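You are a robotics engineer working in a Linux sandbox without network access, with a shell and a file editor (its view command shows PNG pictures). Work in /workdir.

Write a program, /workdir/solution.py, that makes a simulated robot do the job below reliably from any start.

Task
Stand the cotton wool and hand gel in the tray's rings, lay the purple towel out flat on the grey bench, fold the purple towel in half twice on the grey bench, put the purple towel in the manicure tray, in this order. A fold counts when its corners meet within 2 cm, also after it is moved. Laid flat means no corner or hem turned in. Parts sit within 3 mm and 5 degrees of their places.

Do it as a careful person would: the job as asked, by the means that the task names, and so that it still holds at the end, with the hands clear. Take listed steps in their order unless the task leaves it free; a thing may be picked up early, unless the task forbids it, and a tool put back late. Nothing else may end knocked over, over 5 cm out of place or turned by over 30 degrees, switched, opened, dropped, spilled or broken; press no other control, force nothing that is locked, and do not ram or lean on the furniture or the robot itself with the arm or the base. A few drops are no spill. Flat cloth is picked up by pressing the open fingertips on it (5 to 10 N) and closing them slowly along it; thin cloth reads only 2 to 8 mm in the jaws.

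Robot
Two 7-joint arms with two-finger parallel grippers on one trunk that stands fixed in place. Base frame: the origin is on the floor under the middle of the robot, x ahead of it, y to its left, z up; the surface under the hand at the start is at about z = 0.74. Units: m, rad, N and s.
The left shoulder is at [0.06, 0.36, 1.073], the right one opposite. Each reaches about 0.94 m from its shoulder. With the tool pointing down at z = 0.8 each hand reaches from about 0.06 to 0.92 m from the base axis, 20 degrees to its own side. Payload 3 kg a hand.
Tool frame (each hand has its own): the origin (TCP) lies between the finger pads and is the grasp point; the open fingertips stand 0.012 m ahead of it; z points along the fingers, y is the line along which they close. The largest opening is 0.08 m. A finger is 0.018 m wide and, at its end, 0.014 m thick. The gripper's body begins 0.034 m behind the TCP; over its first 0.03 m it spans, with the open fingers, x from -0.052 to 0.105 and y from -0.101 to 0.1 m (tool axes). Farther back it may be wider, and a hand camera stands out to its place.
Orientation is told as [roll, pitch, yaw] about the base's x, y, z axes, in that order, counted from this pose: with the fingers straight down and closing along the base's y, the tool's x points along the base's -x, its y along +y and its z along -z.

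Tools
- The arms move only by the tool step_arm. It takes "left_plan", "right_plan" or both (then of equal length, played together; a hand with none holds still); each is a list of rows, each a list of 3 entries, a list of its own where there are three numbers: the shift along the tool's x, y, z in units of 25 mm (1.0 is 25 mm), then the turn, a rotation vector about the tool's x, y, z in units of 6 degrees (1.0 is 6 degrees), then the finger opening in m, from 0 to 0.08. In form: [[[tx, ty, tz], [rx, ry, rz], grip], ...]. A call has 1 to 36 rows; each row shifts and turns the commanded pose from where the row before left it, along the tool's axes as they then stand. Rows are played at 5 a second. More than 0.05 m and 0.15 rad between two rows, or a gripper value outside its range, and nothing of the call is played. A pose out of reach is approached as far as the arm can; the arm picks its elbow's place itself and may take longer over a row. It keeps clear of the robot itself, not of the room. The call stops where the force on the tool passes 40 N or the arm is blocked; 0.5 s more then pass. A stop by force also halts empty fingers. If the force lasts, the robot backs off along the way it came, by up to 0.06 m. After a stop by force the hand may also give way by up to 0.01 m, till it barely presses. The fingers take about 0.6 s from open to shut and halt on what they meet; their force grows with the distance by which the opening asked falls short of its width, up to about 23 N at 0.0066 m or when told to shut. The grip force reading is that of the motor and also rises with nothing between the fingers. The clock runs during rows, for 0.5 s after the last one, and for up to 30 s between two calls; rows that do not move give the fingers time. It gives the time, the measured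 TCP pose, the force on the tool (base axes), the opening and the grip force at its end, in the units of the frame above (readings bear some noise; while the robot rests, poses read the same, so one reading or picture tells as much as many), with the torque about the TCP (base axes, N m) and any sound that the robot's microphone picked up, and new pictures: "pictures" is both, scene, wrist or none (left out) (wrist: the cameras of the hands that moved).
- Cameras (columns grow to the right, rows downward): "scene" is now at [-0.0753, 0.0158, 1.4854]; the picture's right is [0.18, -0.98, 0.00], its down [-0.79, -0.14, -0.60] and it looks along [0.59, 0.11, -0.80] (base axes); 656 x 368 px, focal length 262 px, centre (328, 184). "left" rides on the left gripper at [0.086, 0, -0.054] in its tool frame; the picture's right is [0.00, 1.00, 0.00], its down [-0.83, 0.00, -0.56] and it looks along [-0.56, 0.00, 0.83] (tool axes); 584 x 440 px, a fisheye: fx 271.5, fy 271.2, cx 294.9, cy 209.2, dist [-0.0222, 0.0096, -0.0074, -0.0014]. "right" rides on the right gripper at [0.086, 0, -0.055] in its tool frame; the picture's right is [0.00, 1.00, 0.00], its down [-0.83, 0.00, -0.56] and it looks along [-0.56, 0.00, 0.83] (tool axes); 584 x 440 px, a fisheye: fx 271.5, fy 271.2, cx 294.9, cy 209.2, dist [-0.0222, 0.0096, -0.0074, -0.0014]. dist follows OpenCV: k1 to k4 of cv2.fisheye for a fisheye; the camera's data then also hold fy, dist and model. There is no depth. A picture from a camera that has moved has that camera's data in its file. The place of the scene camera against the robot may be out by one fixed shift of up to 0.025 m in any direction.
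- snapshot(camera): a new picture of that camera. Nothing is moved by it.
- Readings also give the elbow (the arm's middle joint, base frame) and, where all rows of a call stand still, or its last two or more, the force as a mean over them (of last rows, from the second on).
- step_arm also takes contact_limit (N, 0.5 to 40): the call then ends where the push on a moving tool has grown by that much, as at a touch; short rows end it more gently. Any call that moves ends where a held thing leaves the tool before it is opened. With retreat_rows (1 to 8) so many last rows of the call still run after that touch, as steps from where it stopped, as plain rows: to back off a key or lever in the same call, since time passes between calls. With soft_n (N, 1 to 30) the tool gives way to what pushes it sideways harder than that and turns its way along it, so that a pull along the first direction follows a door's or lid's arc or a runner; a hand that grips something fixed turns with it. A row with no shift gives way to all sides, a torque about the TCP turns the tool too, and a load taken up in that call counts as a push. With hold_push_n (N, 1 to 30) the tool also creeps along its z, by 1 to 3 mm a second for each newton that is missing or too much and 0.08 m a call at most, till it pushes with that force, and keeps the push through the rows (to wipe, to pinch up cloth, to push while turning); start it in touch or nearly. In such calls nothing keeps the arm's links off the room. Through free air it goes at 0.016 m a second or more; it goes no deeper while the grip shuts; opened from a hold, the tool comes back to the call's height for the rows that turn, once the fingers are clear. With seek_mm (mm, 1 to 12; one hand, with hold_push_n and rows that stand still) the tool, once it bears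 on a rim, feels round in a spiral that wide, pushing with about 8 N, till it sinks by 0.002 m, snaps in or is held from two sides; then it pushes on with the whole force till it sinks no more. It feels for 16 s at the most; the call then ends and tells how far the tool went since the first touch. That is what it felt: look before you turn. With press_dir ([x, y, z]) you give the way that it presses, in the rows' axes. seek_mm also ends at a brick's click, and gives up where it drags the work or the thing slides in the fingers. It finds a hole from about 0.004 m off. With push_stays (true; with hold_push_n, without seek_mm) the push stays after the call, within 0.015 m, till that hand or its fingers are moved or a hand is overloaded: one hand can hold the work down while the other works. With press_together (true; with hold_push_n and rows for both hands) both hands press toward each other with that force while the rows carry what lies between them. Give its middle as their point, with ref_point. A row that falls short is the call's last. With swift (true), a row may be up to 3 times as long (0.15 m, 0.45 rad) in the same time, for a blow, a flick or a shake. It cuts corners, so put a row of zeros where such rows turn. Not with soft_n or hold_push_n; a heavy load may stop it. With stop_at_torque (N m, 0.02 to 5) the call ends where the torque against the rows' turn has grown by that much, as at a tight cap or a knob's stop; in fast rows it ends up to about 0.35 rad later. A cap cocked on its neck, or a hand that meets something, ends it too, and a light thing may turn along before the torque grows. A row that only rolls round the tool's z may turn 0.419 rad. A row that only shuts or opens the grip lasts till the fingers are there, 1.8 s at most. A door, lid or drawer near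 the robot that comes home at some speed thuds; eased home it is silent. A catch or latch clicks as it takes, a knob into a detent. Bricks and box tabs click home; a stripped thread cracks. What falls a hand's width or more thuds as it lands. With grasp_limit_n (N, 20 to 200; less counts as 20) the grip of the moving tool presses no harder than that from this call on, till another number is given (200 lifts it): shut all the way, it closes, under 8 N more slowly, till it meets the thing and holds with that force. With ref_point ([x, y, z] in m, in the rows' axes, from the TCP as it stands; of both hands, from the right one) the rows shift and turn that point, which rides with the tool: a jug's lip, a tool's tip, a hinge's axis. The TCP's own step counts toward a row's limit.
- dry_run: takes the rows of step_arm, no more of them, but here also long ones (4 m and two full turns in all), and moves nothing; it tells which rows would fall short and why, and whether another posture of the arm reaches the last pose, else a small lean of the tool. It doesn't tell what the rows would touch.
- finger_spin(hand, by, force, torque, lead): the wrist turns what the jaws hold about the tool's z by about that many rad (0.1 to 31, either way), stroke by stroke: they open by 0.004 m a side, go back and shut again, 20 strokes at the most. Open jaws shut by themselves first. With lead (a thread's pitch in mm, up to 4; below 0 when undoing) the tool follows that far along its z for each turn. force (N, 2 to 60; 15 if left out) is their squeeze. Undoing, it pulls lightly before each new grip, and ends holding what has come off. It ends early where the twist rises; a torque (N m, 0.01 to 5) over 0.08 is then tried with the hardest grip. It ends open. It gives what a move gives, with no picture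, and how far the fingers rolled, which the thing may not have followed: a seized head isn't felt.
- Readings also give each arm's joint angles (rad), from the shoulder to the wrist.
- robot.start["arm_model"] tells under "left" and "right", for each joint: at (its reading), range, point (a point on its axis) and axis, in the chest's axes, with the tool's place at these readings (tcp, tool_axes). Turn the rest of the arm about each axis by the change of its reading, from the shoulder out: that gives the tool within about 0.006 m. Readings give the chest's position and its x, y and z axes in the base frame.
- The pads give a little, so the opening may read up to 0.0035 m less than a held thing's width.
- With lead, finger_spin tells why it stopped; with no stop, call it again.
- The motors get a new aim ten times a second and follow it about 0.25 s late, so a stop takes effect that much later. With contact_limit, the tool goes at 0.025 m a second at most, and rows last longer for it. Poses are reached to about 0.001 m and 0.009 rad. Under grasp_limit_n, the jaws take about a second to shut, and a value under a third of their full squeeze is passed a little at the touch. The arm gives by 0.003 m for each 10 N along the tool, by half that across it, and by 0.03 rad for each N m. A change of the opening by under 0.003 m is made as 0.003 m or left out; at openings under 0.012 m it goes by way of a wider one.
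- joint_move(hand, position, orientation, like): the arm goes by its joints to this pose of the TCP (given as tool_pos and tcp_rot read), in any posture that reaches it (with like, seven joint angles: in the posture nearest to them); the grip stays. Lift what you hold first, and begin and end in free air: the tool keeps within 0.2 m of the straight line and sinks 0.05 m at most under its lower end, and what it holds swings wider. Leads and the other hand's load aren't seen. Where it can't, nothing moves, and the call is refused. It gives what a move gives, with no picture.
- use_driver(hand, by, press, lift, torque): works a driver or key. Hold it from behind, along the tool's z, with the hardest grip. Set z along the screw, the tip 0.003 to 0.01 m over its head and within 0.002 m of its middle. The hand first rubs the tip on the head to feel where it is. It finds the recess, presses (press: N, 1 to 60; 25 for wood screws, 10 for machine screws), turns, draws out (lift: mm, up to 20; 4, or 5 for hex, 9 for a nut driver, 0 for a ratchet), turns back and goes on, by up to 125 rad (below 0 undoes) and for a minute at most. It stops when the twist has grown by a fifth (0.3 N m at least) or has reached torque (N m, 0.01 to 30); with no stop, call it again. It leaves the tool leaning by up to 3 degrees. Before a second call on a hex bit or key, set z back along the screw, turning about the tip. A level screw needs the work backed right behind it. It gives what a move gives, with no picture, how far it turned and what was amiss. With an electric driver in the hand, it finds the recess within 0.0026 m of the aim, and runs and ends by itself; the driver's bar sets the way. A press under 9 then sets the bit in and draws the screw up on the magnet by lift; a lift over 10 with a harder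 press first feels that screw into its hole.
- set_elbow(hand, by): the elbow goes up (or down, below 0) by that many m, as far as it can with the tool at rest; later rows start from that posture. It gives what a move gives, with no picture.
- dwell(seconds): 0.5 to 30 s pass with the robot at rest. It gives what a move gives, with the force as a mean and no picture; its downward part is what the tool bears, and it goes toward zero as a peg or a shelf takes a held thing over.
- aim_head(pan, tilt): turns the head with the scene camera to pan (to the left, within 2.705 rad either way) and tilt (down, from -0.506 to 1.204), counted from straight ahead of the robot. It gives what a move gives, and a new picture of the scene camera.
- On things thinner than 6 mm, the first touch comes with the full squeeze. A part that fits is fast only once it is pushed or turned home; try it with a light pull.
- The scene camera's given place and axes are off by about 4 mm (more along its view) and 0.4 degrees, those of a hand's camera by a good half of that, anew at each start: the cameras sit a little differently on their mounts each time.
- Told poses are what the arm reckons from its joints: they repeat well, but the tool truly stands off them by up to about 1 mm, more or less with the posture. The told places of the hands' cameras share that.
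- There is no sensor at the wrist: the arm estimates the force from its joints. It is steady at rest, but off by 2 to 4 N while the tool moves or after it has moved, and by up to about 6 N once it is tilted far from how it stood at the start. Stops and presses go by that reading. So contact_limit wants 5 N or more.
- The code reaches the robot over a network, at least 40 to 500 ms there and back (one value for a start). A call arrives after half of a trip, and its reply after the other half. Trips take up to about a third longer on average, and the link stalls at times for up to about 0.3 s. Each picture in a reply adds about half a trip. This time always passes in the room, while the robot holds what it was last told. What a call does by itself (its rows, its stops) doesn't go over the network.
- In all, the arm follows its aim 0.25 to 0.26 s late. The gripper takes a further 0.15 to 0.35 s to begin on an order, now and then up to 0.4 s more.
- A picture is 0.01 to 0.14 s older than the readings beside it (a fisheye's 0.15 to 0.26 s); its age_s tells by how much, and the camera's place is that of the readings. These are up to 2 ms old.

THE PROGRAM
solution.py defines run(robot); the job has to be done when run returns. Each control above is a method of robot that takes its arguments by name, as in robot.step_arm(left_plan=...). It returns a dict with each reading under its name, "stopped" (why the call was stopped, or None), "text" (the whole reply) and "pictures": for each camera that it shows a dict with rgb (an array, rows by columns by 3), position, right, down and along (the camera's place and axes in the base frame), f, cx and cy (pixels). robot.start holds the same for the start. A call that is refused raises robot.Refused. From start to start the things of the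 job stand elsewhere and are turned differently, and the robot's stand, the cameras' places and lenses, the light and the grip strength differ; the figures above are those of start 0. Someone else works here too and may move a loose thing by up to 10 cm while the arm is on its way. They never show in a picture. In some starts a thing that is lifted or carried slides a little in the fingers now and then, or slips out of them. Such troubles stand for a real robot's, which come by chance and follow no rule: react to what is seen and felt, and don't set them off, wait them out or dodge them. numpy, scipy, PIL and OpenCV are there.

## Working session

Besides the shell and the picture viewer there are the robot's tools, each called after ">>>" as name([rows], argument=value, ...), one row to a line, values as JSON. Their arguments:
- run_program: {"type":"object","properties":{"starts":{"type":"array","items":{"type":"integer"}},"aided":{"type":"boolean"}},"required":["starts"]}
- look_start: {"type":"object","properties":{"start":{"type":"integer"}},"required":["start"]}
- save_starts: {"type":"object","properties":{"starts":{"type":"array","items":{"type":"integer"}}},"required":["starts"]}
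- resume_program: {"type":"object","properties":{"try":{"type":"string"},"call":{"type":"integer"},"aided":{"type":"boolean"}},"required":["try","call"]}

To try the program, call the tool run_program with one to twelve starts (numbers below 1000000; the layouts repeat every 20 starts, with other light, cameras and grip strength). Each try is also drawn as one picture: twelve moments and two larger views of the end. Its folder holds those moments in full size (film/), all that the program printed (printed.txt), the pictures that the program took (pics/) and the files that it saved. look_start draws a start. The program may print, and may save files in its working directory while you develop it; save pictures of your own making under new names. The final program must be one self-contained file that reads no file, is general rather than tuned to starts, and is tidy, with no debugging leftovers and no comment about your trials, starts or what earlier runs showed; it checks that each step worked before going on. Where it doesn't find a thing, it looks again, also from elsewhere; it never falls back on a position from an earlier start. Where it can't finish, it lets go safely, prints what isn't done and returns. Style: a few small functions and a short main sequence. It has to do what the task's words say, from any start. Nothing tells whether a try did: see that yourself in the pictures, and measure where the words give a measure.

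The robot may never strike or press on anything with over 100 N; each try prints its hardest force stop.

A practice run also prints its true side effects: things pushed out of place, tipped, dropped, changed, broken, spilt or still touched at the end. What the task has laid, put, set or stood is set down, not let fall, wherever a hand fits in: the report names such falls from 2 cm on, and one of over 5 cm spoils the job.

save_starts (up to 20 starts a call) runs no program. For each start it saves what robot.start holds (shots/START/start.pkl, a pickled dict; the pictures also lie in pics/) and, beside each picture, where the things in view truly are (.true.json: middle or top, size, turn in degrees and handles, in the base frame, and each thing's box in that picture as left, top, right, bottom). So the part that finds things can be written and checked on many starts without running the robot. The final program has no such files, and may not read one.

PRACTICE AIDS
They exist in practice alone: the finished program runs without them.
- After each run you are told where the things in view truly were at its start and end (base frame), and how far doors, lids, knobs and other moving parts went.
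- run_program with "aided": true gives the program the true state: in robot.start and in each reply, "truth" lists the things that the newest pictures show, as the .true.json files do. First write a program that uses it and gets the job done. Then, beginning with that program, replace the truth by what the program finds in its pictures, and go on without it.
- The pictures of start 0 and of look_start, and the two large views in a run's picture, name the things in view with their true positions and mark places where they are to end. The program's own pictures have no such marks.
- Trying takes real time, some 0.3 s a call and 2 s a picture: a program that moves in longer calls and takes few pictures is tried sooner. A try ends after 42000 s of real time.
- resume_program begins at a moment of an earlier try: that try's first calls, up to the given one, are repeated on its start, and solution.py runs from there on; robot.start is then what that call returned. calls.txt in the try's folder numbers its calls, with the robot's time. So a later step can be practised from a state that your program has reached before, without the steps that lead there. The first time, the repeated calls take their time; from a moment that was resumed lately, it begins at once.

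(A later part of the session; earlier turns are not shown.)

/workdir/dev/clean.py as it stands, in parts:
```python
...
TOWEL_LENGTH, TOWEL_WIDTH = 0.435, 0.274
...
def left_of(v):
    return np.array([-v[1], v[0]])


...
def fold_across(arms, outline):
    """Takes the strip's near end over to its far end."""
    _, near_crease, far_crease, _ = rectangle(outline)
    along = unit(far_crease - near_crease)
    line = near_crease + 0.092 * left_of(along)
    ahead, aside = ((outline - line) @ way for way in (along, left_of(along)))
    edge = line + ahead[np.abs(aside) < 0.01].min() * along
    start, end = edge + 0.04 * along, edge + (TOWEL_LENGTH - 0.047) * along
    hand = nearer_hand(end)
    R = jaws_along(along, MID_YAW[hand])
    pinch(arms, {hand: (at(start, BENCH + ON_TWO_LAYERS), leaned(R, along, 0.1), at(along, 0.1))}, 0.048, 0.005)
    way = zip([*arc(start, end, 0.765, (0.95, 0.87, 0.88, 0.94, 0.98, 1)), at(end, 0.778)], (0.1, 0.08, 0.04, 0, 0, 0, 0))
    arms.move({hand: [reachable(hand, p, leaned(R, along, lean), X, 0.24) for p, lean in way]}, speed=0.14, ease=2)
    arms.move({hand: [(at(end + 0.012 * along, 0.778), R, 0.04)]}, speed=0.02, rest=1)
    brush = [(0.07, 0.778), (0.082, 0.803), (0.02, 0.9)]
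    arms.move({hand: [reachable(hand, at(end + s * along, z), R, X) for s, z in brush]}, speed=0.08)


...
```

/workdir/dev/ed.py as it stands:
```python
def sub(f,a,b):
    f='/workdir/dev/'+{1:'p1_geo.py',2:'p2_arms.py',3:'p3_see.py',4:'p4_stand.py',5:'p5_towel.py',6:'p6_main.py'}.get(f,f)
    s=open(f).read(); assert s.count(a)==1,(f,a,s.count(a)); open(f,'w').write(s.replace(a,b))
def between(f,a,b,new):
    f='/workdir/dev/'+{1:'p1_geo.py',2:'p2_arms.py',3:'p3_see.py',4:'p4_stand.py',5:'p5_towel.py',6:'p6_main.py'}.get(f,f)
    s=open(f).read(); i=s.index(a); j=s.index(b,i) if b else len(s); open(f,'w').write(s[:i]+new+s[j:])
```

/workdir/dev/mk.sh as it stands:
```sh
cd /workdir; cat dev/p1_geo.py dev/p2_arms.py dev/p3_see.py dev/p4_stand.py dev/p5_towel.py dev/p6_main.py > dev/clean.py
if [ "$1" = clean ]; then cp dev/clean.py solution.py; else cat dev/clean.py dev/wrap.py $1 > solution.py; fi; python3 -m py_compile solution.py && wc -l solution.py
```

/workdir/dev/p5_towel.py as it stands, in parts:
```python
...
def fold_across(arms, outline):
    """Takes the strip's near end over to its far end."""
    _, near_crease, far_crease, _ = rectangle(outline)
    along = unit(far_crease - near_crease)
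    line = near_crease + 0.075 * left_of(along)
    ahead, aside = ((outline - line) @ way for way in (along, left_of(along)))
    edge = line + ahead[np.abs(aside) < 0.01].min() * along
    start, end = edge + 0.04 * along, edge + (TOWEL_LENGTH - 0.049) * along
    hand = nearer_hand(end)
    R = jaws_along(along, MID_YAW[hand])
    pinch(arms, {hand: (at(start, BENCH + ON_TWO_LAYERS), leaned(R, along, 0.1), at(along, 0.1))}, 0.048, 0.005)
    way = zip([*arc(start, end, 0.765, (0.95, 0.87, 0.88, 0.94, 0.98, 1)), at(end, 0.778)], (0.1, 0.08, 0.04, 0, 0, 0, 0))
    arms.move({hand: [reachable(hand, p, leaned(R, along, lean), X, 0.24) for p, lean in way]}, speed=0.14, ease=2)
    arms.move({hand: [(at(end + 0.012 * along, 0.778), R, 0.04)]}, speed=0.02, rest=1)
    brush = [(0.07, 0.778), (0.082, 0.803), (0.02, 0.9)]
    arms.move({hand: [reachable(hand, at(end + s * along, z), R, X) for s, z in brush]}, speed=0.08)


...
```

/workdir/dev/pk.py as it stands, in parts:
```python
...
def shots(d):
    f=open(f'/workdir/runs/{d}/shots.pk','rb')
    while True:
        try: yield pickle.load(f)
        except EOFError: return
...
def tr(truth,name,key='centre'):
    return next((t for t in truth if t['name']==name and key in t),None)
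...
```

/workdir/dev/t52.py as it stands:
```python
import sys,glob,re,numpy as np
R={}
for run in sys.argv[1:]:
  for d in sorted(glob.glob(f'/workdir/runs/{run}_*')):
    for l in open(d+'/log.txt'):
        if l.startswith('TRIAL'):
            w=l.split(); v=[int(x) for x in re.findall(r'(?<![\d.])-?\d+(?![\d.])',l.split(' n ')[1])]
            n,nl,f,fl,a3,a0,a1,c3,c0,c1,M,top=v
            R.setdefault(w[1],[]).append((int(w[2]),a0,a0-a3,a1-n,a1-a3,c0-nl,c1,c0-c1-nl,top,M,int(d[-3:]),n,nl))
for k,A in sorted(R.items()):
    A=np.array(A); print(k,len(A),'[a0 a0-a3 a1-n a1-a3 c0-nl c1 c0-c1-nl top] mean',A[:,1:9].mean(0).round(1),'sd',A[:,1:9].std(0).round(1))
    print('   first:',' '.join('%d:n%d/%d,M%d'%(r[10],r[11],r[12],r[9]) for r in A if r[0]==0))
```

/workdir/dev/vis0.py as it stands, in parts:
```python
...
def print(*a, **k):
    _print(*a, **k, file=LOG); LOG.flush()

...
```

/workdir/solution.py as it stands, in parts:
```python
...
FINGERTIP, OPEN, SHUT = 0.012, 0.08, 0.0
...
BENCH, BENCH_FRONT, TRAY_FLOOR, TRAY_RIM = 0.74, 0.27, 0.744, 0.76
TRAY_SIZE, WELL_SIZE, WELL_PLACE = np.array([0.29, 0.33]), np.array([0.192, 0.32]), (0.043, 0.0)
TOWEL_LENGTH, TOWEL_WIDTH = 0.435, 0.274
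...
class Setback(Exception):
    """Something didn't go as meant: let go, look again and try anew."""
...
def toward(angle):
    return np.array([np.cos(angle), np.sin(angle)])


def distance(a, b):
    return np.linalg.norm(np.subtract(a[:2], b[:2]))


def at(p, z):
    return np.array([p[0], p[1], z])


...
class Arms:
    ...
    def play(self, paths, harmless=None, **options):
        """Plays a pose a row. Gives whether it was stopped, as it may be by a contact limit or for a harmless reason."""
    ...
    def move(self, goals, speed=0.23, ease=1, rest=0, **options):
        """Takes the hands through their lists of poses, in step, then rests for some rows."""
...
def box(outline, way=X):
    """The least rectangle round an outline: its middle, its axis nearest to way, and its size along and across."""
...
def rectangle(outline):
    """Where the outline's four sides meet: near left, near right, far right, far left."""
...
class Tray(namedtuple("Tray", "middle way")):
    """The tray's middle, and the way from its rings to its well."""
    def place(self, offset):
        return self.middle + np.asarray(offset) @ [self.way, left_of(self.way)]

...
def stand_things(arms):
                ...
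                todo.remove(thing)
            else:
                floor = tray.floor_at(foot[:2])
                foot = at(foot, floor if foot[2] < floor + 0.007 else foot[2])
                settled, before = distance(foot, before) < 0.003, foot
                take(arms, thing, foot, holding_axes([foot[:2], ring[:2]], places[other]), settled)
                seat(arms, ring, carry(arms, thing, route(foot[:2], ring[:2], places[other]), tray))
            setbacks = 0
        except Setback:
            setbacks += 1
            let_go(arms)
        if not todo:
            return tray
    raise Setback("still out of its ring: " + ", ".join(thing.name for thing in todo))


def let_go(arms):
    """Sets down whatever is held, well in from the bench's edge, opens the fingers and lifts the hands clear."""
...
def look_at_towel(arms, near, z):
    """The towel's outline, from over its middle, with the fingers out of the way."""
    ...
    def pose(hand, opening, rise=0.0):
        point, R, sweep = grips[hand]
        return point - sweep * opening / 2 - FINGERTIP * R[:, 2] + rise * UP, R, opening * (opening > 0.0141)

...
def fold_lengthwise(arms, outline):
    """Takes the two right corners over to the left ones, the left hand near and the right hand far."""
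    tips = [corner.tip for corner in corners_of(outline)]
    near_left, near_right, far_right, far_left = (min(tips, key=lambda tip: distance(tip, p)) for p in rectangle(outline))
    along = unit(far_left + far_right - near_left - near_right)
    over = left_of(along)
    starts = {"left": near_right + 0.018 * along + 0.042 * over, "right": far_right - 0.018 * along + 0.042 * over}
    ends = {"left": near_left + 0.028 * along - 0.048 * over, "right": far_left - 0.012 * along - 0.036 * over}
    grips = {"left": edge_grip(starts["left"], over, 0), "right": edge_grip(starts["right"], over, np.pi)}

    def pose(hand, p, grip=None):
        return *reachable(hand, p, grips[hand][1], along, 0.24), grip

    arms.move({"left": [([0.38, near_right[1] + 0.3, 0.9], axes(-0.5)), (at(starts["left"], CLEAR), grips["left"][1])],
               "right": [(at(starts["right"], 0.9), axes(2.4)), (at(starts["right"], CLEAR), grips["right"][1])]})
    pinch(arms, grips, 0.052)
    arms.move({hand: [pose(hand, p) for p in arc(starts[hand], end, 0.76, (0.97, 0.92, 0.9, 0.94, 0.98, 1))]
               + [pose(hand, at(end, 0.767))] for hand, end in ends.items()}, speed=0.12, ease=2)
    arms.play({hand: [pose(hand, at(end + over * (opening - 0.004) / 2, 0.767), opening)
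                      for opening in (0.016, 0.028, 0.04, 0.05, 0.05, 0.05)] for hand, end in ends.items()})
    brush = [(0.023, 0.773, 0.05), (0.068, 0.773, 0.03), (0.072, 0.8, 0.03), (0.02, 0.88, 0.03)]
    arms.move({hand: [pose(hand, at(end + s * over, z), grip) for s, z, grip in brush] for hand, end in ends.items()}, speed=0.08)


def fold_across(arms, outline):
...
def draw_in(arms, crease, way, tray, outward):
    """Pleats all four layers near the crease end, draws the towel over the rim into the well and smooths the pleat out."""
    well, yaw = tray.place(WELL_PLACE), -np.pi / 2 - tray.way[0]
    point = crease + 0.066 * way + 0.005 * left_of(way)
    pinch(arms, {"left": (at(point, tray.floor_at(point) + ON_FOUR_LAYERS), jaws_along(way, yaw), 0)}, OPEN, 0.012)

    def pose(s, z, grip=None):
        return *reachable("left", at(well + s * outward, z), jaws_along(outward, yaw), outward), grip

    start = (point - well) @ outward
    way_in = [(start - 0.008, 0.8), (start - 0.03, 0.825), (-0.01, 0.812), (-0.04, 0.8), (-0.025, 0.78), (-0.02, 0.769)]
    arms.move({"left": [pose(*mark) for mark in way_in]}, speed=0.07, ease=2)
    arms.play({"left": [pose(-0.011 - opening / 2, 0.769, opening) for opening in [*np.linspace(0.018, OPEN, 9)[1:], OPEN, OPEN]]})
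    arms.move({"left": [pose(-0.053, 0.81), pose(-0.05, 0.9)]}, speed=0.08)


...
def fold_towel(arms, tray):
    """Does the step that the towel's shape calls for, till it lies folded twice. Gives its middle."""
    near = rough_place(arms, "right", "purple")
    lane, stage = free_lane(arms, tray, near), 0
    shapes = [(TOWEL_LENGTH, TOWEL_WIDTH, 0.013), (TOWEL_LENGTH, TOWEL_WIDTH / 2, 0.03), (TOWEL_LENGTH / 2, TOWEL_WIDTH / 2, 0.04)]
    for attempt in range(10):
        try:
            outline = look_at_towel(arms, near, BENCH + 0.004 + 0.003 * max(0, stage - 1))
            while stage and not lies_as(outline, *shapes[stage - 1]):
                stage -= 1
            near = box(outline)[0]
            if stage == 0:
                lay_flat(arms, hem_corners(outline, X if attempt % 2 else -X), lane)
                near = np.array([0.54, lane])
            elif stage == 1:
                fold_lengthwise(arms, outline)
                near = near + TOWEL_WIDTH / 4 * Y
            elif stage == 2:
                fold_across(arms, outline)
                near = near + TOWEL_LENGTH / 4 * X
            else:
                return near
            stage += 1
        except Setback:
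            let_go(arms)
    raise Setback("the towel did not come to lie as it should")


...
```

>>> run_program(starts=[332,333,334,335,336,337,338,339,340,345,343,350], aided=true)

```text
start 332: the program ran to its end; ended at 181 s after 77 calls; force stops 0; side effects: none; picture: runs/039_start332/film.png
truly, at the start (base frame, m): manicure tray middle [0.466, 0.263, 0.75], turned -83.0 degrees; cotton wool jar middle [0.49, 0.48, 0.774], turned -67.0 degrees; hand gel bottle middle [0.403, 0.467, 0.784], turned -74.0 degrees; purple towel middle [0.503, -0.045, 0.762], its own corners [[0.567, -0.014, 0.743], [0.517, 0.06, 0.743], [0.391, 0.034, 0.75], [0.421, -0.201, 0.753]], 31% lying open; grey bench top [0.647, -0.31, 0.74], turned 90.0 degrees; manicure tray top [0.471, 0.22, 0.744], turned 97.0 degrees; black powder jar middle [0.546, -0.39, 0.761], turned -90.0 degrees; yellow powder jar middle [0.611, -0.39, 0.761], turned -90.0 degrees; green lacquer bottle middle [0.676, -0.39, 0.774], turned -90.0 degrees; red lacquer bottle middle [0.741, -0.39, 0.774], turned -90.0 degrees; purple powder jar middle [0.546, -0.455, 0.761], turned -90.0 degrees; beige powder jar middle [0.611, -0.455, 0.761], turned -90.0 degrees; orange lacquer bottle middle [0.676, -0.455, 0.774], turned -90.0 degrees
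truly, at the end (base frame, m): manicure tray middle [0.466, 0.263, 0.75], turned -83.0 degrees; cotton wool jar middle [0.49, 0.48, 0.774], turned -67.0 degrees; hand gel bottle middle [0.403, 0.467, 0.784], turned -74.0 degrees; purple towel middle [0.609, -0.04, 0.752], its own corners [[0.721, 0.008, 0.755], [0.705, 0.034, 0.758], [0.715, 0.023, 0.743], [0.712, 0.019, 0.755]], 27% lying open; grey bench top [0.647, -0.31, 0.74], turned 90.0 degrees; manicure tray top [0.471, 0.22, 0.744], turned 97.0 degrees

start 333: the program ran to its end; ended at 160 s after 54 calls; force stops 0; side effects: none; picture: runs/039_start333/film.png
truly, at the start (base frame, m): manicure tray middle [0.433, 0.147, 0.75], turned -92.0 degrees; cotton wool jar middle [0.545, 0.399, 0.774], turned -103.0 degrees; hand gel bottle middle [0.41, 0.385, 0.784], turned -84.0 degrees; purple towel middle [0.547, -0.261, 0.76], its own corners [[0.598, -0.215, 0.743], [0.527, -0.156, 0.743], [0.436, -0.192, 0.76], [0.516, -0.443, 0.753]], 33% lying open; grey bench top [0.647, -0.41, 0.74], turned 90.0 degrees; manicure tray top [0.432, 0.104, 0.744], turned 88.0 degrees; yellow powder jar middle [0.611, -0.49, 0.761], turned -90.0 degrees; green lacquer bottle middle [0.676, -0.49, 0.774], turned -90.0 degrees; black powder jar middle [0.546, -0.49, 0.761], turned -90.0 degrees; red lacquer bottle middle [0.741, -0.49, 0.774], turned -90.0 degrees; beige powder jar middle [0.611, -0.555, 0.761], turned -90.0 degrees; orange lacquer bottle middle [0.676, -0.555, 0.774], turned -90.0 degrees; purple powder jar middle [0.546, -0.555, 0.761], turned -90.0 degrees; blue lacquer bottle middle [0.741, -0.555, 0.774], turned -90.0 degrees; stepped side middle [0.639, -0.619,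 0.801], turned -90.0 degrees; slotted block middle [0.639, -0.645, 0.748], turned -90.0 degrees
truly, at the end (base frame, m): manicure tray middle [0.433, 0.147, 0.75], turned -92.0 degrees; cotton wool jar middle [0.545, 0.399, 0.774], turned -103.0 degrees; hand gel bottle middle [0.41, 0.385, 0.784], turned -84.0 degrees; purple towel middle [0.549, -0.144, 0.75], its own corners [[0.478, -0.067, 0.746], [0.305, -0.128, 0.745], [0.737, -0.067, 0.743], [0.742, -0.068, 0.76]], 46% lying open; grey bench top [0.647, -0.41, 0.74], turned 90.0 degrees; manicure tray top [0.432, 0.104, 0.744], turned 88.0 degrees

start 334: the program ran to its end; ended at 202 s after 77 calls; force stops 0; side effects: none; picture: runs/039_start334/film.png
truly, at the start (base frame, m): manicure tray middle [0.492, 0.364, 0.75], turned -87.0 degrees; cotton wool jar middle [0.521, 0.597, 0.774], turned -116.0 degrees; hand gel bottle middle [0.422, 0.596, 0.784], turned -74.0 degrees; purple towel middle [0.518, 0.023, 0.762], its own corners [[0.58, 0.05, 0.743], [0.525, 0.125, 0.743], [0.426, 0.116, 0.744], [0.433, -0.142, 0.753]], 35% lying open; grey bench top [0.647, -0.21, 0.74], turned 90.0 degrees; manicure tray top [0.494, 0.321, 0.744], turned 93.0 degrees; green lacquer bottle middle [0.676, -0.29, 0.774], turned -90.0 degrees; red lacquer bottle middle [0.741, -0.29, 0.774], turned -90.0 degrees; yellow powder jar middle [0.611, -0.29, 0.761], turned -90.0 degrees; black powder jar middle [0.546, -0.29, 0.761], turned -90.0 degrees; orange lacquer bottle middle [0.676, -0.355, 0.774], turned -90.0 degrees; blue lacquer bottle middle [0.741, -0.355, 0.774], turned -90.0 degrees; beige powder jar middle [0.611, -0.355, 0.761], turned -90.0 degrees
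truly, at the end (base frame, m): manicure tray middle [0.492, 0.364, 0.75], turned -87.0 degrees; cotton wool jar middle [0.521, 0.597, 0.774], turned -116.0 degrees; purple towel middle [0.639, 0.068, 0.752], its own corners [[0.753, 0.118, 0.754], [0.741, 0.129, 0.762], [0.743, 0.132, 0.743], [0.749, 0.13, 0.756]], 26% lying open; grey bench top [0.647, -0.21, 0.74], turned 90.0 degrees; manicure tray top [0.494, 0.321, 0.744], turned 93.0 degrees; silver glitter pot middle [0.551, -0.565, 0.753], turned -90.0 degrees; purple powder jar middle [0.546, -0.355, 0.761], turned -90.0 degrees; stepped side middle [0.639, -0.471, 0.801], turned -90.0 degrees; stepped side middle [0.639, -0.419, 0.801], turned -90.0 degrees; gold glitter pot middle [0.551, -0.635, 0.753], turned -90.0 degrees; beige powder jar middle [0.611, -0.355, 0.761], turned -90.0 degrees; slotted block middle [0.639, -0.445, 0.748], turned -90.0 degrees; black powder jar middle [0.546, -0.29, 0.761], turned -90.0 degrees; orange lacquer bottle middle [0.676, -0.355, 0.774], turned -90.0 degrees; yellow powder jar middle [0.611, -0.29, 0.761], turned -90.0 degrees; teal glitter pot middle [0.551, -0.705, 0.753], turned -90.0 degrees

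start 335: the program ran to its end; ended at 184 s after 77 calls; force stops 0; side effects: none; picture: runs/039_start335/film.png
truly, at the start (base frame, m): manicure tray middle [0.491, 0.269, 0.75], turned -88.0 degrees; cotton wool jar middle [0.501, 0.473, 0.774], turned -78.0 degrees; hand gel bottle middle [0.404, 0.49, 0.784], turned -73.0 degrees; purple towel middle [0.476, -0.181, 0.761], its own corners [[0.525, -0.136, 0.743], [0.457, -0.076, 0.743], [0.359, -0.113, 0.745], [0.446, -0.361, 0.753]], 34% lying open; grey bench top [0.647, -0.31, 0.74], turned 90.0 degrees; manicure tray top [0.492, 0.225, 0.744], turned 92.0 degrees; green lacquer bottle middle [0.676, -0.39, 0.774], turned -90.0 degrees; yellow powder jar middle [0.611, -0.39, 0.761], turned -90.0 degrees; black powder jar middle [0.546, -0.39, 0.761], turned -90.0 degrees; red lacquer bottle middle [0.741, -0.39, 0.774], turned -90.0 degrees; orange lacquer bottle middle [0.676, -0.455, 0.774], turned -90.0 degrees; beige powder jar middle [0.611, -0.455, 0.761], turned -90.0 degrees; purple powder jar middle [0.546, -0.455, 0.761], turned -90.0 degrees; blue lacquer bottle middle [0.741, -0.455, 0.774], turned -90.0 degrees; stepped side middle [0.639, -0.519, 0.801], turned -90.0 degrees; slotted block middle [0.639, -0.545, 0.748], turned -90.0 degrees
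truly, at the end (base frame, m): manicure tray middle [0.491, 0.269, 0.75], turned -88.0 degrees; cotton wool jar middle [0.501, 0.473, 0.774], turned -78.0 degrees; hand gel bottle middle [0.404, 0.49, 0.784], turned -73.0 degrees; purple towel middle [0.631, -0.02, 0.752], its own corners [[0.746, 0.03, 0.752], [0.73, 0.046, 0.761], [0.736, 0.046, 0.743], [0.735, 0.044, 0.756]], 27% lying open; grey bench top [0.647, -0.31, 0.74], turned 90.0 degrees; manicure tray top [0.492, 0.225, 0.744], turned 92.0 degrees

start 336: the program ran to its end; ended at 202 s after 77 calls; force stops 0; side effects: none; picture: runs/039_start336/film.png
truly, at the start (base frame, m): manicure tray middle [0.485, 0.268, 0.75], turned -90.0 degrees; cotton wool jar middle [0.492, 0.481, 0.774], turned -97.0 degrees; hand gel bottle middle [0.402, 0.474, 0.784], turned -60.0 degrees; purple towel middle [0.519, -0.044, 0.761], its own corners [[0.586, -0.026, 0.743], [0.543, 0.051, 0.743], [0.462, 0.066, 0.744], [0.396, -0.163, 0.754]], 31% lying open; grey bench top [0.647, -0.31, 0.74], turned 90.0 degrees; manicure tray top [0.485, 0.224, 0.744], turned 90.0 degrees; green lacquer bottle middle [0.676, -0.39, 0.774], turned -90.0 degrees; yellow powder jar middle [0.611, -0.39, 0.761], turned -90.0 degrees; black powder jar middle [0.546, -0.39, 0.761], turned -90.0 degrees; red lacquer bottle middle [0.741, -0.39, 0.774], turned -90.0 degrees; orange lacquer bottle middle [0.676, -0.455, 0.774], turned -90.0 degrees; beige powder jar middle [0.611, -0.455, 0.761], turned -90.0 degrees; purple powder jar middle [0.546, -0.455, 0.761], turned -90.0 degrees; blue lacquer bottle middle [0.741, -0.455, 0.774], turned -90.0 degrees; stepped side middle [0.639, -0.519,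 0.801], turned -90.0 degrees; slotted block middle [0.639, -0.545, 0.748], turned -90.0 degrees
truly, at the end (base frame, m): manicure tray middle [0.485, 0.268, 0.75], turned -90.0 degrees; cotton wool jar middle [0.492, 0.481, 0.774], turned -97.0 degrees; hand gel bottle middle [0.402, 0.474, 0.784], turned -60.0 degrees; purple towel middle [0.629, -0.026, 0.752], its own corners [[0.736, 0.034, 0.755], [0.72, 0.046, 0.764], [0.731, 0.047, 0.743], [0.731, 0.044, 0.756]], 27% lying open; grey bench top [0.647, -0.31, 0.74], turned 90.0 degrees; manicure tray top [0.485, 0.224, 0.744], turned 90.0 degrees

start 337: the program ran to its end; ended at 220 s after 77 calls; force stops 0; side effects: none; picture: runs/039_start337/film.png
truly, at the start (base frame, m): manicure tray middle [0.476, 0.2, 0.75], turned 90.0 degrees; cotton wool jar middle [0.506, 0.421, 0.774], turned -83.0 degrees; hand gel bottle middle [0.409, 0.426, 0.784], turned -74.0 degrees; purple towel middle [0.472, -0.139, 0.763], its own corners [[0.535, -0.122, 0.743], [0.491, -0.036, 0.743], [0.377, -0.043, 0.744], [0.372, -0.295, 0.753]], 34% lying open; grey bench top [0.647, -0.36, 0.74], turned 90.0 degrees; manicure tray top [0.477, 0.244, 0.744], turned -90.0 degrees; black powder jar middle [0.546, -0.44, 0.761], turned -90.0 degrees; yellow powder jar middle [0.611, -0.44, 0.761], turned -90.0 degrees; green lacquer bottle middle [0.676, -0.44, 0.774], turned -90.0 degrees; purple powder jar middle [0.546, -0.505, 0.761], turned -90.0 degrees; beige powder jar middle [0.611, -0.505, 0.761], turned -90.0 degrees; red lacquer bottle middle [0.741, -0.44, 0.774], turned -90.0 degrees; orange lacquer bottle middle [0.676, -0.505, 0.774], turned -90.0 degrees; blue lacquer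 bottle middle [0.741, -0.505, 0.774], turned -90.0 degrees; stepped side middle [0.639, -0.569, 0.801], turned -90.0 degrees
truly, at the end (base frame, m): manicure tray middle [0.476, 0.2, 0.75], turned 90.0 degrees; cotton wool jar middle [0.506, 0.421, 0.774], turned -83.0 degrees; hand gel bottle middle [0.409, 0.426, 0.784], turned -74.0 degrees; purple towel middle [0.635, -0.083, 0.751], its own corners [[0.746, -0.024, 0.753], [0.731, -0.017, 0.763], [0.736, -0.013, 0.743], [0.738, -0.016, 0.756]], 27% lying open; grey bench top [0.647, -0.36, 0.74], turned 90.0 degrees; manicure tray top [0.477, 0.244, 0.744], turned -90.0 degrees

start 338: the program ran to its end; ended at 83 s after 33 calls; force stops 0; side effects: mt towel is still touched; picture: runs/039_start338/film.png
truly, at the start (base frame, m): manicure tray middle [0.509, 0.267, 0.75], turned -95.0 degrees; cotton wool jar middle [0.51, 0.498, 0.774], turned -68.0 degrees; hand gel bottle middle [0.417, 0.498, 0.784], turned -95.0 degrees; purple towel middle [0.515, -0.133, 0.761], its own corners [[0.563, -0.097, 0.743], [0.503, -0.029, 0.743], [0.405, -0.058, 0.745], [0.472, -0.313, 0.753]], 34% lying open; grey bench top [0.647, -0.31, 0.74], turned 90.0 degrees; manicure tray top [0.505, 0.224, 0.744], turned 85.0 degrees; yellow powder jar middle [0.611, -0.39, 0.761], turned -90.0 degrees; black powder jar middle [0.546, -0.39, 0.761], turned -90.0 degrees; green lacquer bottle middle [0.676, -0.39, 0.774], turned -90.0 degrees; red lacquer bottle middle [0.741, -0.39, 0.774], turned -90.0 degrees; beige powder jar middle [0.611, -0.455, 0.761], turned -90.0 degrees; purple powder jar middle [0.546, -0.455, 0.761], turned -90.0 degrees; orange lacquer bottle middle [0.676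, -0.455, 0.774], turned -90.0 degrees
truly, at the end (base frame, m): manicure tray middle [0.509, 0.267, 0.75], turned -95.0 degrees; cotton wool jar middle [0.51, 0.498, 0.774], turned -68.0 degrees; hand gel bottle middle [0.417, 0.498, 0.784], turned -95.0 degrees; purple towel middle [0.642, -0.032, 0.752], its own corners [[0.756, 0.023, 0.756], [0.736, 0.022, 0.772], [0.746, 0.022, 0.743], [0.748, 0.024, 0.751]], 26% lying open; grey bench top [0.647, -0.31, 0.74], turned 90.0 degrees; manicure tray top [0.505, 0.224, 0.744], turned 85.0 degrees; red lacquer bottle middle [0.741, -0.39, 0.774], turned -90.0 degrees; green lacquer bottle middle [0.676, -0.39, 0.774], turned -90.0 degrees; yellow powder jar middle [0.611, -0.39, 0.761], turned -90.0 degrees; black powder jar middle [0.546, -0.39, 0.761], turned -90.0 degrees; blue lacquer bottle middle [0.741, -0.455, 0.774], turned -90.0 degrees; orange lacquer bottle middle [0.676, -0.455, 0.774], turned -90.0 degrees

start 339: the program ran to its end; ended at 200 s after 77 calls; force stops 0; side effects: none; picture: runs/039_start339/film.png
truly, at the start (base frame, m): manicure tray middle [0.481, 0.247, 0.75], turned -81.0 degrees; cotton wool jar middle [0.516, 0.472, 0.774], turned -99.0 degrees; hand gel bottle middle [0.404, 0.452, 0.784], turned -84.0 degrees; purple towel middle [0.507, -0.15, 0.762], its own corners [[0.567, -0.121, 0.743], [0.514, -0.049, 0.743], [0.406, -0.062, 0.745], [0.43, -0.32, 0.752]], 35% lying open; grey bench top [0.647, -0.31, 0.74], turned 90.0 degrees; manicure tray top [0.487, 0.204, 0.744], turned 99.0 degrees; yellow powder jar middle [0.611, -0.39, 0.761], turned -90.0 degrees; green lacquer bottle middle [0.676, -0.39, 0.774], turned -90.0 degrees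; black powder jar middle [0.546, -0.39, 0.761], turned -90.0 degrees; red lacquer bottle middle [0.741, -0.39, 0.774], turned -90.0 degrees; beige powder jar middle [0.611, -0.455, 0.761], turned -90.0 degrees; orange lacquer bottle middle [0.676, -0.455, 0.774], turned -90.0 degrees; purple powder jar middle [0.546, -0.455, 0.761], turned -90.0 degrees; stepped side middle [0.639, -0.519, 0.801], turned -90.0 degrees; blue lacquer bottle middle [0.741, -0.455, 0.774], turned -90.0 degrees; stepped side middle [0.639, -0.571, 0.801], turned -90.0 degrees
truly, at the end (base frame, m): manicure tray middle [0.481, 0.247, 0.75], turned -81.0 degrees; cotton wool jar middle [0.516, 0.472, 0.774], turned -99.0 degrees; hand gel bottle middle [0.404, 0.452, 0.784], turned -84.0 degrees; purple towel middle [0.623, -0.042, 0.752], its own corners [[0.737, 0.008, 0.753], [0.725, 0.022, 0.763], [0.728, 0.022, 0.743], [0.73, 0.013, 0.752]], 27% lying open; grey bench top [0.647, -0.31, 0.74], turned 90.0 degrees; manicure tray top [0.487, 0.204, 0.744], turned 99.0 degrees

start 340: the program ran to its end; ended at 206 s after 77 calls; force stops 0; side effects: none; picture: runs/039_start340/film.png
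truly, at the start (base frame, m): manicure tray middle [0.489, 0.246, 0.75], turned -5.0 degrees; cotton wool jar middle [0.528, 0.495, 0.774], turned -118.0 degrees; hand gel bottle middle [0.429, 0.487, 0.784], turned -101.0 degrees; purple towel middle [0.497, -0.038, 0.761], its own corners [[0.565, -0.018, 0.743], [0.523, 0.059, 0.743], [0.428, 0.069, 0.744], [0.375, -0.159, 0.754]], 31% lying open; grey bench top [0.647, -0.31, 0.74], turned 90.0 degrees; manicure tray top [0.532, 0.242, 0.744], turned 175.0 degrees; green lacquer bottle middle [0.676, -0.39, 0.774], turned -90.0 degrees; yellow powder jar middle [0.611, -0.39, 0.761], turned -90.0 degrees; red lacquer bottle middle [0.741, -0.39, 0.774], turned -90.0 degrees; black powder jar middle [0.546, -0.39, 0.761], turned -90.0 degrees; orange lacquer bottle middle [0.676, -0.455, 0.774], turned -90.0 degrees; beige powder jar middle [0.611, -0.455, 0.761], turned -90.0 degrees; blue lacquer bottle middle [0.741, -0.455, 0.774], turned -90.0 degrees; purple powder jar middle [0.546, -0.455, 0.761], turned -90.0 degrees
truly, at the end (base frame, m): manicure tray middle [0.489, 0.246, 0.75], turned -5.0 degrees; cotton wool jar middle [0.528, 0.495, 0.774], turned -118.0 degrees; hand gel bottle middle [0.429, 0.487, 0.784], turned -101.0 degrees; purple towel middle [0.638, -0.053, 0.751], its own corners [[0.751, 0.007, 0.755], [0.738, 0.01, 0.763], [0.739, 0.014, 0.743], [0.746, 0.013, 0.753]], 27% lying open; grey bench top [0.647, -0.31, 0.74], turned 90.0 degrees; manicure tray top [0.532, 0.242, 0.744], turned 175.0 degrees

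start 345: the program ran to its end; ended at 187 s after 77 calls; force stops 0; side effects: none; picture: runs/039_start345/film.png
truly, at the start (base frame, m): manicure tray middle [0.454, 0.253, 0.75], turned -174.0 degrees; cotton wool jar middle [0.509, 0.51, 0.774], turned -90.0 degrees; hand gel bottle middle [0.419, 0.483, 0.784], turned -100.0 degrees; purple towel middle [0.456, -0.129, 0.76], its own corners [[0.514, -0.091, 0.743], [0.459, -0.02, 0.743], [0.356, -0.043, 0.744], [0.395, -0.303, 0.752]], 34% lying open; grey bench top [0.647, -0.31, 0.74], turned 90.0 degrees; manicure tray top [0.411, 0.248, 0.744], turned 6.0 degrees; green lacquer bottle middle [0.676, -0.39, 0.774], turned -90.0 degrees; yellow powder jar middle [0.611, -0.39, 0.761], turned -90.0 degrees; red lacquer bottle middle [0.741, -0.39, 0.774], turned -90.0 degrees; black powder jar middle [0.546, -0.39, 0.761], turned -90.0 degrees; orange lacquer bottle middle [0.676, -0.455, 0.774], turned -90.0 degrees; beige powder jar middle [0.611, -0.455, 0.761], turned -90.0 degrees; blue lacquer bottle middle [0.741, -0.455, 0.774], turned -90.0 degrees; purple powder jar middle [0.546, -0.455, 0.761], turned -90.0 degrees; stepped side middle [0.639, -0.519, 0.801], turned -90.0 degrees
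truly, at the end (base frame, m): manicure tray middle [0.454, 0.253, 0.75], turned -174.0 degrees; cotton wool jar middle [0.509, 0.51, 0.774], turned -90.0 degrees; hand gel bottle middle [0.419, 0.483, 0.784], turned -100.0 degrees; purple towel middle [0.64, -0.051, 0.751], its own corners [[0.752, 0.003, 0.754], [0.736, 0.014, 0.763], [0.742, 0.019, 0.743], [0.745, 0.015, 0.758]], 27% lying open; grey bench top [0.647, -0.31, 0.74], turned 90.0 degrees; manicure tray top [0.411, 0.248, 0.744], turned 6.0 degrees

start 343: the program ran to its end; ended at 187 s after 77 calls; force stops 0; side effects: none; picture: runs/039_start343/film.png
truly, at the start (base frame, m): manicure tray middle [0.504, 0.308, 0.75], turned -96.0 degrees; cotton wool jar middle [0.5, 0.556, 0.774], turned -74.0 degrees; hand gel bottle middle [0.411, 0.505, 0.784], turned -104.0 degrees; purple towel middle [0.499, -0.025, 0.761], its own corners [[0.56, 0.004, 0.743], [0.517, 0.081, 0.743], [0.413, 0.075, 0.745], [0.415, -0.188, 0.753]], 33% lying open; grey bench top [0.647, -0.26, 0.74], turned 90.0 degrees; manicure tray top [0.5, 0.265, 0.744], turned 84.0 degrees; black powder jar middle [0.546, -0.34, 0.761], turned -90.0 degrees
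truly, at the end (base frame, m): manicure tray middle [0.504, 0.308, 0.75], turned -96.0 degrees; cotton wool jar middle [0.5, 0.556, 0.774], turned -74.0 degrees; hand gel bottle middle [0.411, 0.505, 0.784], turned -104.0 degrees; purple towel middle [0.62, 0.016, 0.752], its own corners [[0.734, 0.072, 0.756], [0.721, 0.076, 0.762], [0.726, 0.077, 0.743], [0.73, 0.075, 0.751]], 26% lying open; grey bench top [0.647, -0.26, 0.74], turned 90.0 degrees; manicure tray top [0.5, 0.265, 0.744], turned 84.0 degrees; purple powder jar middle [0.546, -0.405, 0.761], turned -90.0 degrees; stepped side middle [0.639, -0.469, 0.801], turned -90.0 degrees; stepped side middle [0.639, -0.521, 0.801], turned -90.0 degrees; beige powder jar middle [0.611, -0.405, 0.761], turned -90.0 degrees; black powder jar middle [0.546, -0.34, 0.761], turned -90.0 degrees; silver glitter pot middle [0.551, -0.615, 0.753], turned -90.0 degrees; slotted block middle [0.639, -0.495, 0.748], turned -90.0 degrees; yellow powder jar middle [0.611, -0.34, 0.761], turned -90.0 degrees; orange lacquer bottle middle [0.676, -0.405, 0.774], turned -90.0 degrees; gold glitter pot middle [0.551, -0.685, 0.753], turned -90.0 degrees

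start 350: the program ran to its end; ended at 210 s after 77 calls; force stops 0; side effects: none; picture: runs/039_start350/film.png
truly, at the start (base frame, m): manicure tray middle [0.464, 0.257, 0.75], turned -99.0 degrees; cotton wool jar middle [0.504, 0.5, 0.774], turned -93.0 degrees; hand gel bottle middle [0.411, 0.483, 0.784], turned -97.0 degrees; purple towel middle [0.486, -0.085, 0.761], its own corners [[0.553, -0.063, 0.743], [0.502, 0.017, 0.743], [0.419, 0.034, 0.758], [0.378, -0.227, 0.752]], 33% lying open; grey bench top [0.647, -0.31, 0.74], turned 90.0 degrees; manicure tray top [0.457, 0.214, 0.744], turned 81.0 degrees; yellow powder jar middle [0.611, -0.39, 0.761], turned -90.0 degrees; green lacquer bottle middle [0.676, -0.39, 0.774], turned -90.0 degrees; black powder jar middle [0.546, -0.39, 0.761], turned -90.0 degrees; red lacquer bottle middle [0.741, -0.39, 0.774], turned -90.0 degrees; beige powder jar middle [0.611, -0.455, 0.761], turned -90.0 degrees; orange lacquer bottle middle [0.676, -0.455, 0.774], turned -90.0 degrees; purple powder jar middle [0.546, -0.455, 0.761], turned -90.0 degrees; blue lacquer bottle middle [0.741, -0.455, 0.774], turned -90.0 degrees; stepped side middle [0.639, -0.519, 0.801], turned -90.0 degrees
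truly, at the end (base frame, m): manicure tray middle [0.464, 0.257, 0.75], turned -99.0 degrees; cotton wool jar middle [0.504, 0.5, 0.774], turned -93.0 degrees; hand gel bottle middle [0.411, 0.483, 0.784], turned -97.0 degrees; purple towel middle [0.644, -0.041, 0.751], its own corners [[0.759, 0.008, 0.754], [0.744, 0.017, 0.763], [0.75, 0.02, 0.743], [0.754, 0.017, 0.756]], 27% lying open; grey bench top [0.647, -0.31, 0.74], turned 90.0 degrees; manicure tray top [0.457, 0.214, 0.744], turned 81.0 degrees
```

```bash
cd /workdir; python3 dev/t52.py 039; python3 dev/t52.py 038 039 | grep -A1 '^B'; grep -h -E "STOP|SETBACK|REACH|Error" runs/039_*/log.txt | cut -c1-140
```

```text
B 15 [a0 a0-a3 a1-n a1-a3 c0-nl c1 c0-c1-nl top] mean [  9.5   6.8 -11.7  -6.7  -4.3  -0.5  -3.8  43.3] sd [2.7 2.2 4.5 2.3 5.  5.2 2.  1.4]
   first: 332:n13/-9,M17 335:n14/5,M15 338:n10/3,M14 340:n12/6,M14 343:n10/8,M11
E 14 [a0 a0-a3 a1-n a1-a3 c0-nl c1 c0-c1-nl top] mean [  9.2   6.2 -12.5  -7.9  -8.4  -2.6  -5.7  42.7] sd [2.3 2.  2.5 2.3 4.6 3.7 2.2 1.4]
   first: 333:n11/5,M13 336:n10/3,M14 339:n13/0,M12 350:n9/6,M13
F 14 [a0 a0-a3 a1-n a1-a3 c0-nl c1 c0-c1-nl top] mean [  9.6   6.4 -11.1  -7.9  -8.3  -2.6  -5.7  42.4] sd [2.8 1.3 3.  2.2 5.2 3.9 3.3 1.5]
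   first: 334:n12/5,M15 337:n10/10,M15 345:n9/11,M19
B 29 [a0 a0-a3 a1-n a1-a3 c0-nl c1 c0-c1-nl top] mean [  9.4   7.1 -11.2  -6.1  -3.9  -0.7  -3.2  42.4] sd [2.8 1.9 4.2 2.4 4.4 4.9 2.2 1.9]
   first: 321:n14/6,M15 325:n14/4,M13 329:n11/-3,M15 331:n9/-1,M15 332:n13/-9,M17 335:n14/5,M15 338:n10/3,M14 340:n12/6,M14 343:n10/8,M11
  33 pinch SETBACK the towel is not in the fingers
```

```bash
cd /workdir
python3 - <<'E'
exec(open('/workdir/dev/ed.py').read())
sub(5,'line = near_crease + 0.092 * left_of(along)','line = near_crease + 0.075 * left_of(along)')
sub(5,'edge + (TOWEL_LENGTH - 0.047) * along','edge + (TOWEL_LENGTH - 0.049) * along')
E
sed -n '/^def fold_across/,/^def slide_stack/p' dev/p5_towel.py | head -9; cat dev/fake2.py | head -60; grep -h draw_in runs/03[013]_*/log.txt | grep -c open
```

```text
def fold_across(arms, outline):
    """Takes the strip's near end over to its far end."""
    _, near_crease, far_crease, _ = rectangle(outline)
    along = unit(far_crease - near_crease)
    line = near_crease + 0.075 * left_of(along)
    ahead, aside = ((outline - line) @ way for way in (along, left_of(along)))
    edge = line + ahead[np.abs(aside) < 0.01].min() * along
    start, end = edge + 0.04 * along, edge + (TOWEL_LENGTH - 0.049) * along
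    hand = nearer_hand(end)
# offline stand-in with faked perception: catches crashes, long rows and poses out of the reach band
import sys,pickle,json,glob,os,inspect
os.chdir('/tmp'); exec(open('/workdir/dev/clean.py').read())
G=globals(); real={k:G[k] for k in G if callable(G[k])}; W={}; seen={}
def who(): return [f.function for f in inspect.stack()[2:9] if f.function not in('play','move','travel','step_arm','look','together','<dictcomp>','g')][0]
class Fake:
    class Refused(Exception): pass
    def __init__(s,n):
        s.start=pickle.load(open(f'/workdir/shots/{n}/start.pkl','rb')); s.now=dict(s.start); s.lay=n; s.rows=0
    def step_arm(s,left_plan=None,right_plan=None,**kw):
        s.now=dict(s.now)
        if left_plan and right_plan: assert len(left_plan)==len(right_plan)
        s.rows+=len(left_plan or right_plan)+3
        for h,plan in (('left',left_plan),('right',right_plan)):
            if plan is None: continue
            assert 1<=len(plan)<=36
            p=np.array(s.now[h+'_tool_pos']); R=axes(*s.now[h+'_tcp_rot'][::-1]); lo,hi,ylo,yhi=9,0,999,-999
            for t,r,g in plan:
                assert np.linalg.norm(t)*0.025<=0.05 and np.linalg.norm(r)*np.radians(6)<=0.15 and 0<=g<=0.08,(who(),t,r,g)
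                p=p+R@np.array(t)*0.025; R=R@Rotation.from_rotvec(np.array(r)*np.radians(6)).as_matrix()
                d=stretch(h,p,R); lo,hi=min(lo,d),max(hi,d); y=np.degrees(split_yaw(h,R)[0]-heading(p-SHOULDER[h])); ylo,yhi=min(y,ylo),max(y,yhi)
            mid=np.degrees(MID_YAW[h])
            if lo<0.235 or hi>0.71 or ylo<mid-162 or yhi>mid+162: seen.setdefault((who(),h),[]).append('%d:d%.3f-%.3f y%.0f..%.0f'%(s.lay,lo,hi,ylo,yhi))
            s.now[h+'_tool_pos']=p.tolist(); s.now[h+'_tcp_rot']=Rotation.from_matrix(R@np.diag([-1.,1,-1])).as_euler('xyz').tolist(); s.now[h+'_opening']=max(g,W['held'])
        s.now['stopped']=None; s.now['text']=''
        return s.now
Arms.picture=lambda s,h:dict(position=s.pos(h)+s.rot(h)@CAMERA)
def poly(c,u,l,w):
    k=[c+u*a*l/2+left_of(u)*b*w/2 for a,b in((-1,1),(-1,-1),(1,-1),(1,1))]
    return evenly(np.vstack([np.linspace(k[i],k[(i+1)%4],300) for i in range(4)]))
def after(name,fn,before=None):
    def g(*a,**k):
        if before: before(*a)
        o=real[name](*a,**k); fn(*a); return o
    G[name]=g
tray_in=lambda cam:W['tray']; thing_in=lambda cam,th,near:W[th]; fit_band=lambda cam,b,f:f; colour_edge=lambda a,t:0.01
towel_in=lambda cam,near,z:poly(*W['towel']); patches=lambda *a:[]
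rough_place=lambda a,h,c:W['tray'].middle if h=='left' else W['towel'][0]
after('take',lambda *a:0,lambda A,th,*a:W.update(held=2*th.band.radius,th=th))
after('seat',lambda A,r,h:W.update({W['th']:r[:2],'held':0.016}))
after('lay_flat',lambda A,o,l:W.update(towel=(np.array([.54,l]),X,.435,.275)))
after('fold_lengthwise',lambda A,o:W.update(towel=(W['towel'][0]+.069*Y,X,.435,.137)))
after('fold_across',lambda A,o:W.update(towel=(W['towel'][0]+.109*X,X,.217,.137)))
after('slide_stack',lambda A,c,w,t,g,o:W.update(towel=(g+.108*o,o,.217,.137)))
after('draw_in',lambda A,c,w,t,o:W.update(towel=(t.place(WELL_PLACE),o,.217,.137)))
if os.path.exists('/workdir/dev/fake_extra.py'): exec(open('/workdir/dev/fake_extra.py').read())
T_=[]
for n in range(20):
    T={t['name']:t for t in json.load(open(glob.glob(f'/workdir/shots/{n}/pics/*scene.true.json')[0]))['things'] if 'centre' in t}
    tr=T['manicure tray']; K=np.array(T['purple towel']['own_corners'])[:,:2]; u=left_of(unit(K[3]-K[2]))
    W.update({'tray':Tray(np.array(tr['centre'][:2]),toward(np.radians(tr['yaw']))),JAR:np.array(T['cotton wool jar']['centre'][:2]),GEL:np.array(T['hand gel bottle']['centre'][:2]),'held':0,'towel':((K[2]+K[3])/2+.1*u,u,.2,.27)})
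    r=Fake(n); run(r); T_.append(r.rows//5)
print('seconds',T_)
for k,v in seen.items(): print(k,len(v),v[:5])
34
```

```bash
cd /workdir; python3 - <<'E'
exec(open('/workdir/dev/ed.py').read())
sub(5,'''        except Setback:
            let_go(arms)
    raise Setback("the towel could not be drawn''','''        except Setback:
            let_go(arms)
            near = box(look_at_towel(arms, near, BENCH + 0.013))[0]
    raise Setback("the towel could not be drawn''')
E
sh dev/mk.sh clean; python3 dev/fake2.py; awk 'length>124{print FILENAME": "FNR": "length}' solution.py; python3 -m pyflakes solution.py 2>&1 | head
cat > dev/t53.py <<'E'
import sys,glob
exec(open('/workdir/dev/pk.py').read())
for run in sys.argv[1:]:
  out=[]
  for d in sorted(glob.glob(f'/workdir/runs/{run}_*')):
    T=list(shots(d.split('/')[-1]))[-1][2]; t=tr(T,'purple towel'); y=tr(T,'manicure tray')
    if not t or not y: continue
    Y_=Tray(np.array(y['centre'][:2]),toward(np.radians(y['yaw']))); o=left_of(Y_.way)*np.sign(left_of(Y_.way)@(X-Y)); w=Y_.place(WELL_PLACE)
    out.append('%d/%d'%(1000*(np.array(t['centre'][:2])-w)@o,1000*(np.array(t['centre'][:2])-w)@left_of(o)))
  print(run,' '.join(out))
E
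python3 dev/t53.py 030 031 033
```

```text
850 solution.py
seconds [195, 173, 193, 173, 169, 187, 168, 174, 173, 172, 170, 172, 170, 167, 172, 173, 171, 195, 173, 170]
solution.py: 716: 130
solution.py: 767: 131
solution.py: 812: 131
python3.13: No module named pyflakes
030 5/-8 0/-3 0/-5 -3/-10 -2/-7 5/-9 1/-10 -6/-4 0/-5 -3/-6 1/-6 -1/0
031 -2/-8 4/-6 0/-7 0/-7 -8/-5 -3/-382 -4/-5 -4/-8 10/-10 3/-1 1/-4 -1/-7
033 3/-5 -12/-2 -2/-1 21/-8 1/-10 10/-14 6/-5 -11/-3 2/-7 -2/-4 -1/-6 3/-3
```

```bash
cd /workdir; python3 - <<'E'
exec(open('/workdir/dev/ed.py').read())
sub(5,'''    near_left, near_right, far_right, far_left = (min(tips, key=lambda tip: distance(tip, p)) for p in rectangle(outline))
''','''    near_left, near_right, far_right, far_left = (min(tips, key=lambda t: distance(t, p)) for p in rectangle(outline))
''')
sub(5,'''    arms.move({hand: [pose(hand, at(end + s * over, z), grip) for s, z, grip in brush] for hand, end in ends.items()}, speed=0.08)
''','''    arms.move({hand: [pose(hand, at(end + s * over, z), grip) for s, z, grip in brush] for hand, end in ends.items()},
              speed=0.08)
''')
sub(5,'''    arms.play({"left": [pose(-0.011 - opening / 2, 0.769, opening) for opening in [*np.linspace(0.018, OPEN, 9)[1:], OPEN, OPEN]]})
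''','''    openings = [*np.linspace(0.018, OPEN, 9)[1:], OPEN, OPEN]
    arms.play({"left": [pose(-0.011 - opening / 2, 0.769, opening) for opening in openings]})
''')
sub(5,'''    well, yaw = tray.place(WELL_PLACE), -np.pi / 2 - tray.way[0]
''','''    well, yaw = tray.place(WELL_PLACE) + 0.005 * left_of(outward), -np.pi / 2 - tray.way[0]
''')
sub(6,'''    shapes = [(TOWEL_LENGTH, TOWEL_WIDTH, 0.013), (TOWEL_LENGTH, TOWEL_WIDTH / 2, 0.03), (TOWEL_LENGTH / 2, TOWEL_WIDTH / 2, 0.04)]
''','''    shapes = [(TOWEL_LENGTH, TOWEL_WIDTH, 0.013), (TOWEL_LENGTH, TOWEL_WIDTH / 2, 0.03),
              (TOWEL_LENGTH / 2, TOWEL_WIDTH / 2, 0.04)]
''')
E
sh dev/mk.sh clean; python3 dev/fake2.py; awk 'length>120{printf "%d:%d ", FNR, length}' solution.py; echo
python3 - <<'E'
import ast,re
s=open('/workdir/solution.py').read(); t=ast.parse(s)
names=set()
for n in t.body:
    if isinstance(n,(ast.FunctionDef,ast.ClassDef)): names.add(n.name)
    elif isinstance(n,ast.Assign):
        for x in ast.walk(n.targets[0]):
            if isinstance(x,ast.Name): names.add(x.id)
    elif isinstance(n,(ast.Import,ast.ImportFrom)):
        for a in n.names: names.add(a.asname or a.name)
print('unused:',[n for n in names if len(re.findall(r'\b'+n+r'\b',s))<2])
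print([l for l in s.split('\n') if re.search(r'print\(|open\(|truth|start \d|trial|debug',l)])
E
```

```text
853 solution.py
seconds [195, 173, 193, 173, 169, 187, 168, 174, 173, 172, 170, 172, 170, 167, 172, 173, 171, 195, 173, 170]
143:121 164:124 198:124 425:121 656:121 731:122 757:123 
unused: ['WELL_SIZE']
['        print(f"Not done: {\'; \'.join(left)} ({why})")']
```

```bash
cd /workdir; awk 'length>120{print FNR": "$0}' solution.py
```

```text
143:         """Plays a pose a row. Gives whether it was stopped, as it may be by a contact limit or for a harmless reason."""
164:         shift, turn = np.linalg.norm(steps[..., :3], axis=2), np.abs(steps[..., 3]) + np.linalg.norm(steps[..., 4:], axis=2)
198:     "shiny gold": Colour(lambda r, b, green: (r - b > 0.09) & (b < 0) | (green > 178) & ((r < 0.06) | (b < 0.02)), [-0.01]),
425:             white = max((way, -way), key=lambda w: whiteness(cam, np.insert(middle + spots @ [w, left_of(w)], 2, z, -1)))
656:     """The two corners, left one first, that look most like the ends of a short hem; at best one on the favoured side."""
731:     way = zip([*arc(start, end, 0.765, (0.95, 0.87, 0.88, 0.94, 0.98, 1)), at(end, 0.778)], (0.1, 0.08, 0.04, 0, 0, 0, 0))
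757:     """Pleats all four layers near the crease end, draws the towel over the rim into the well and smooths the pleat out."""
```

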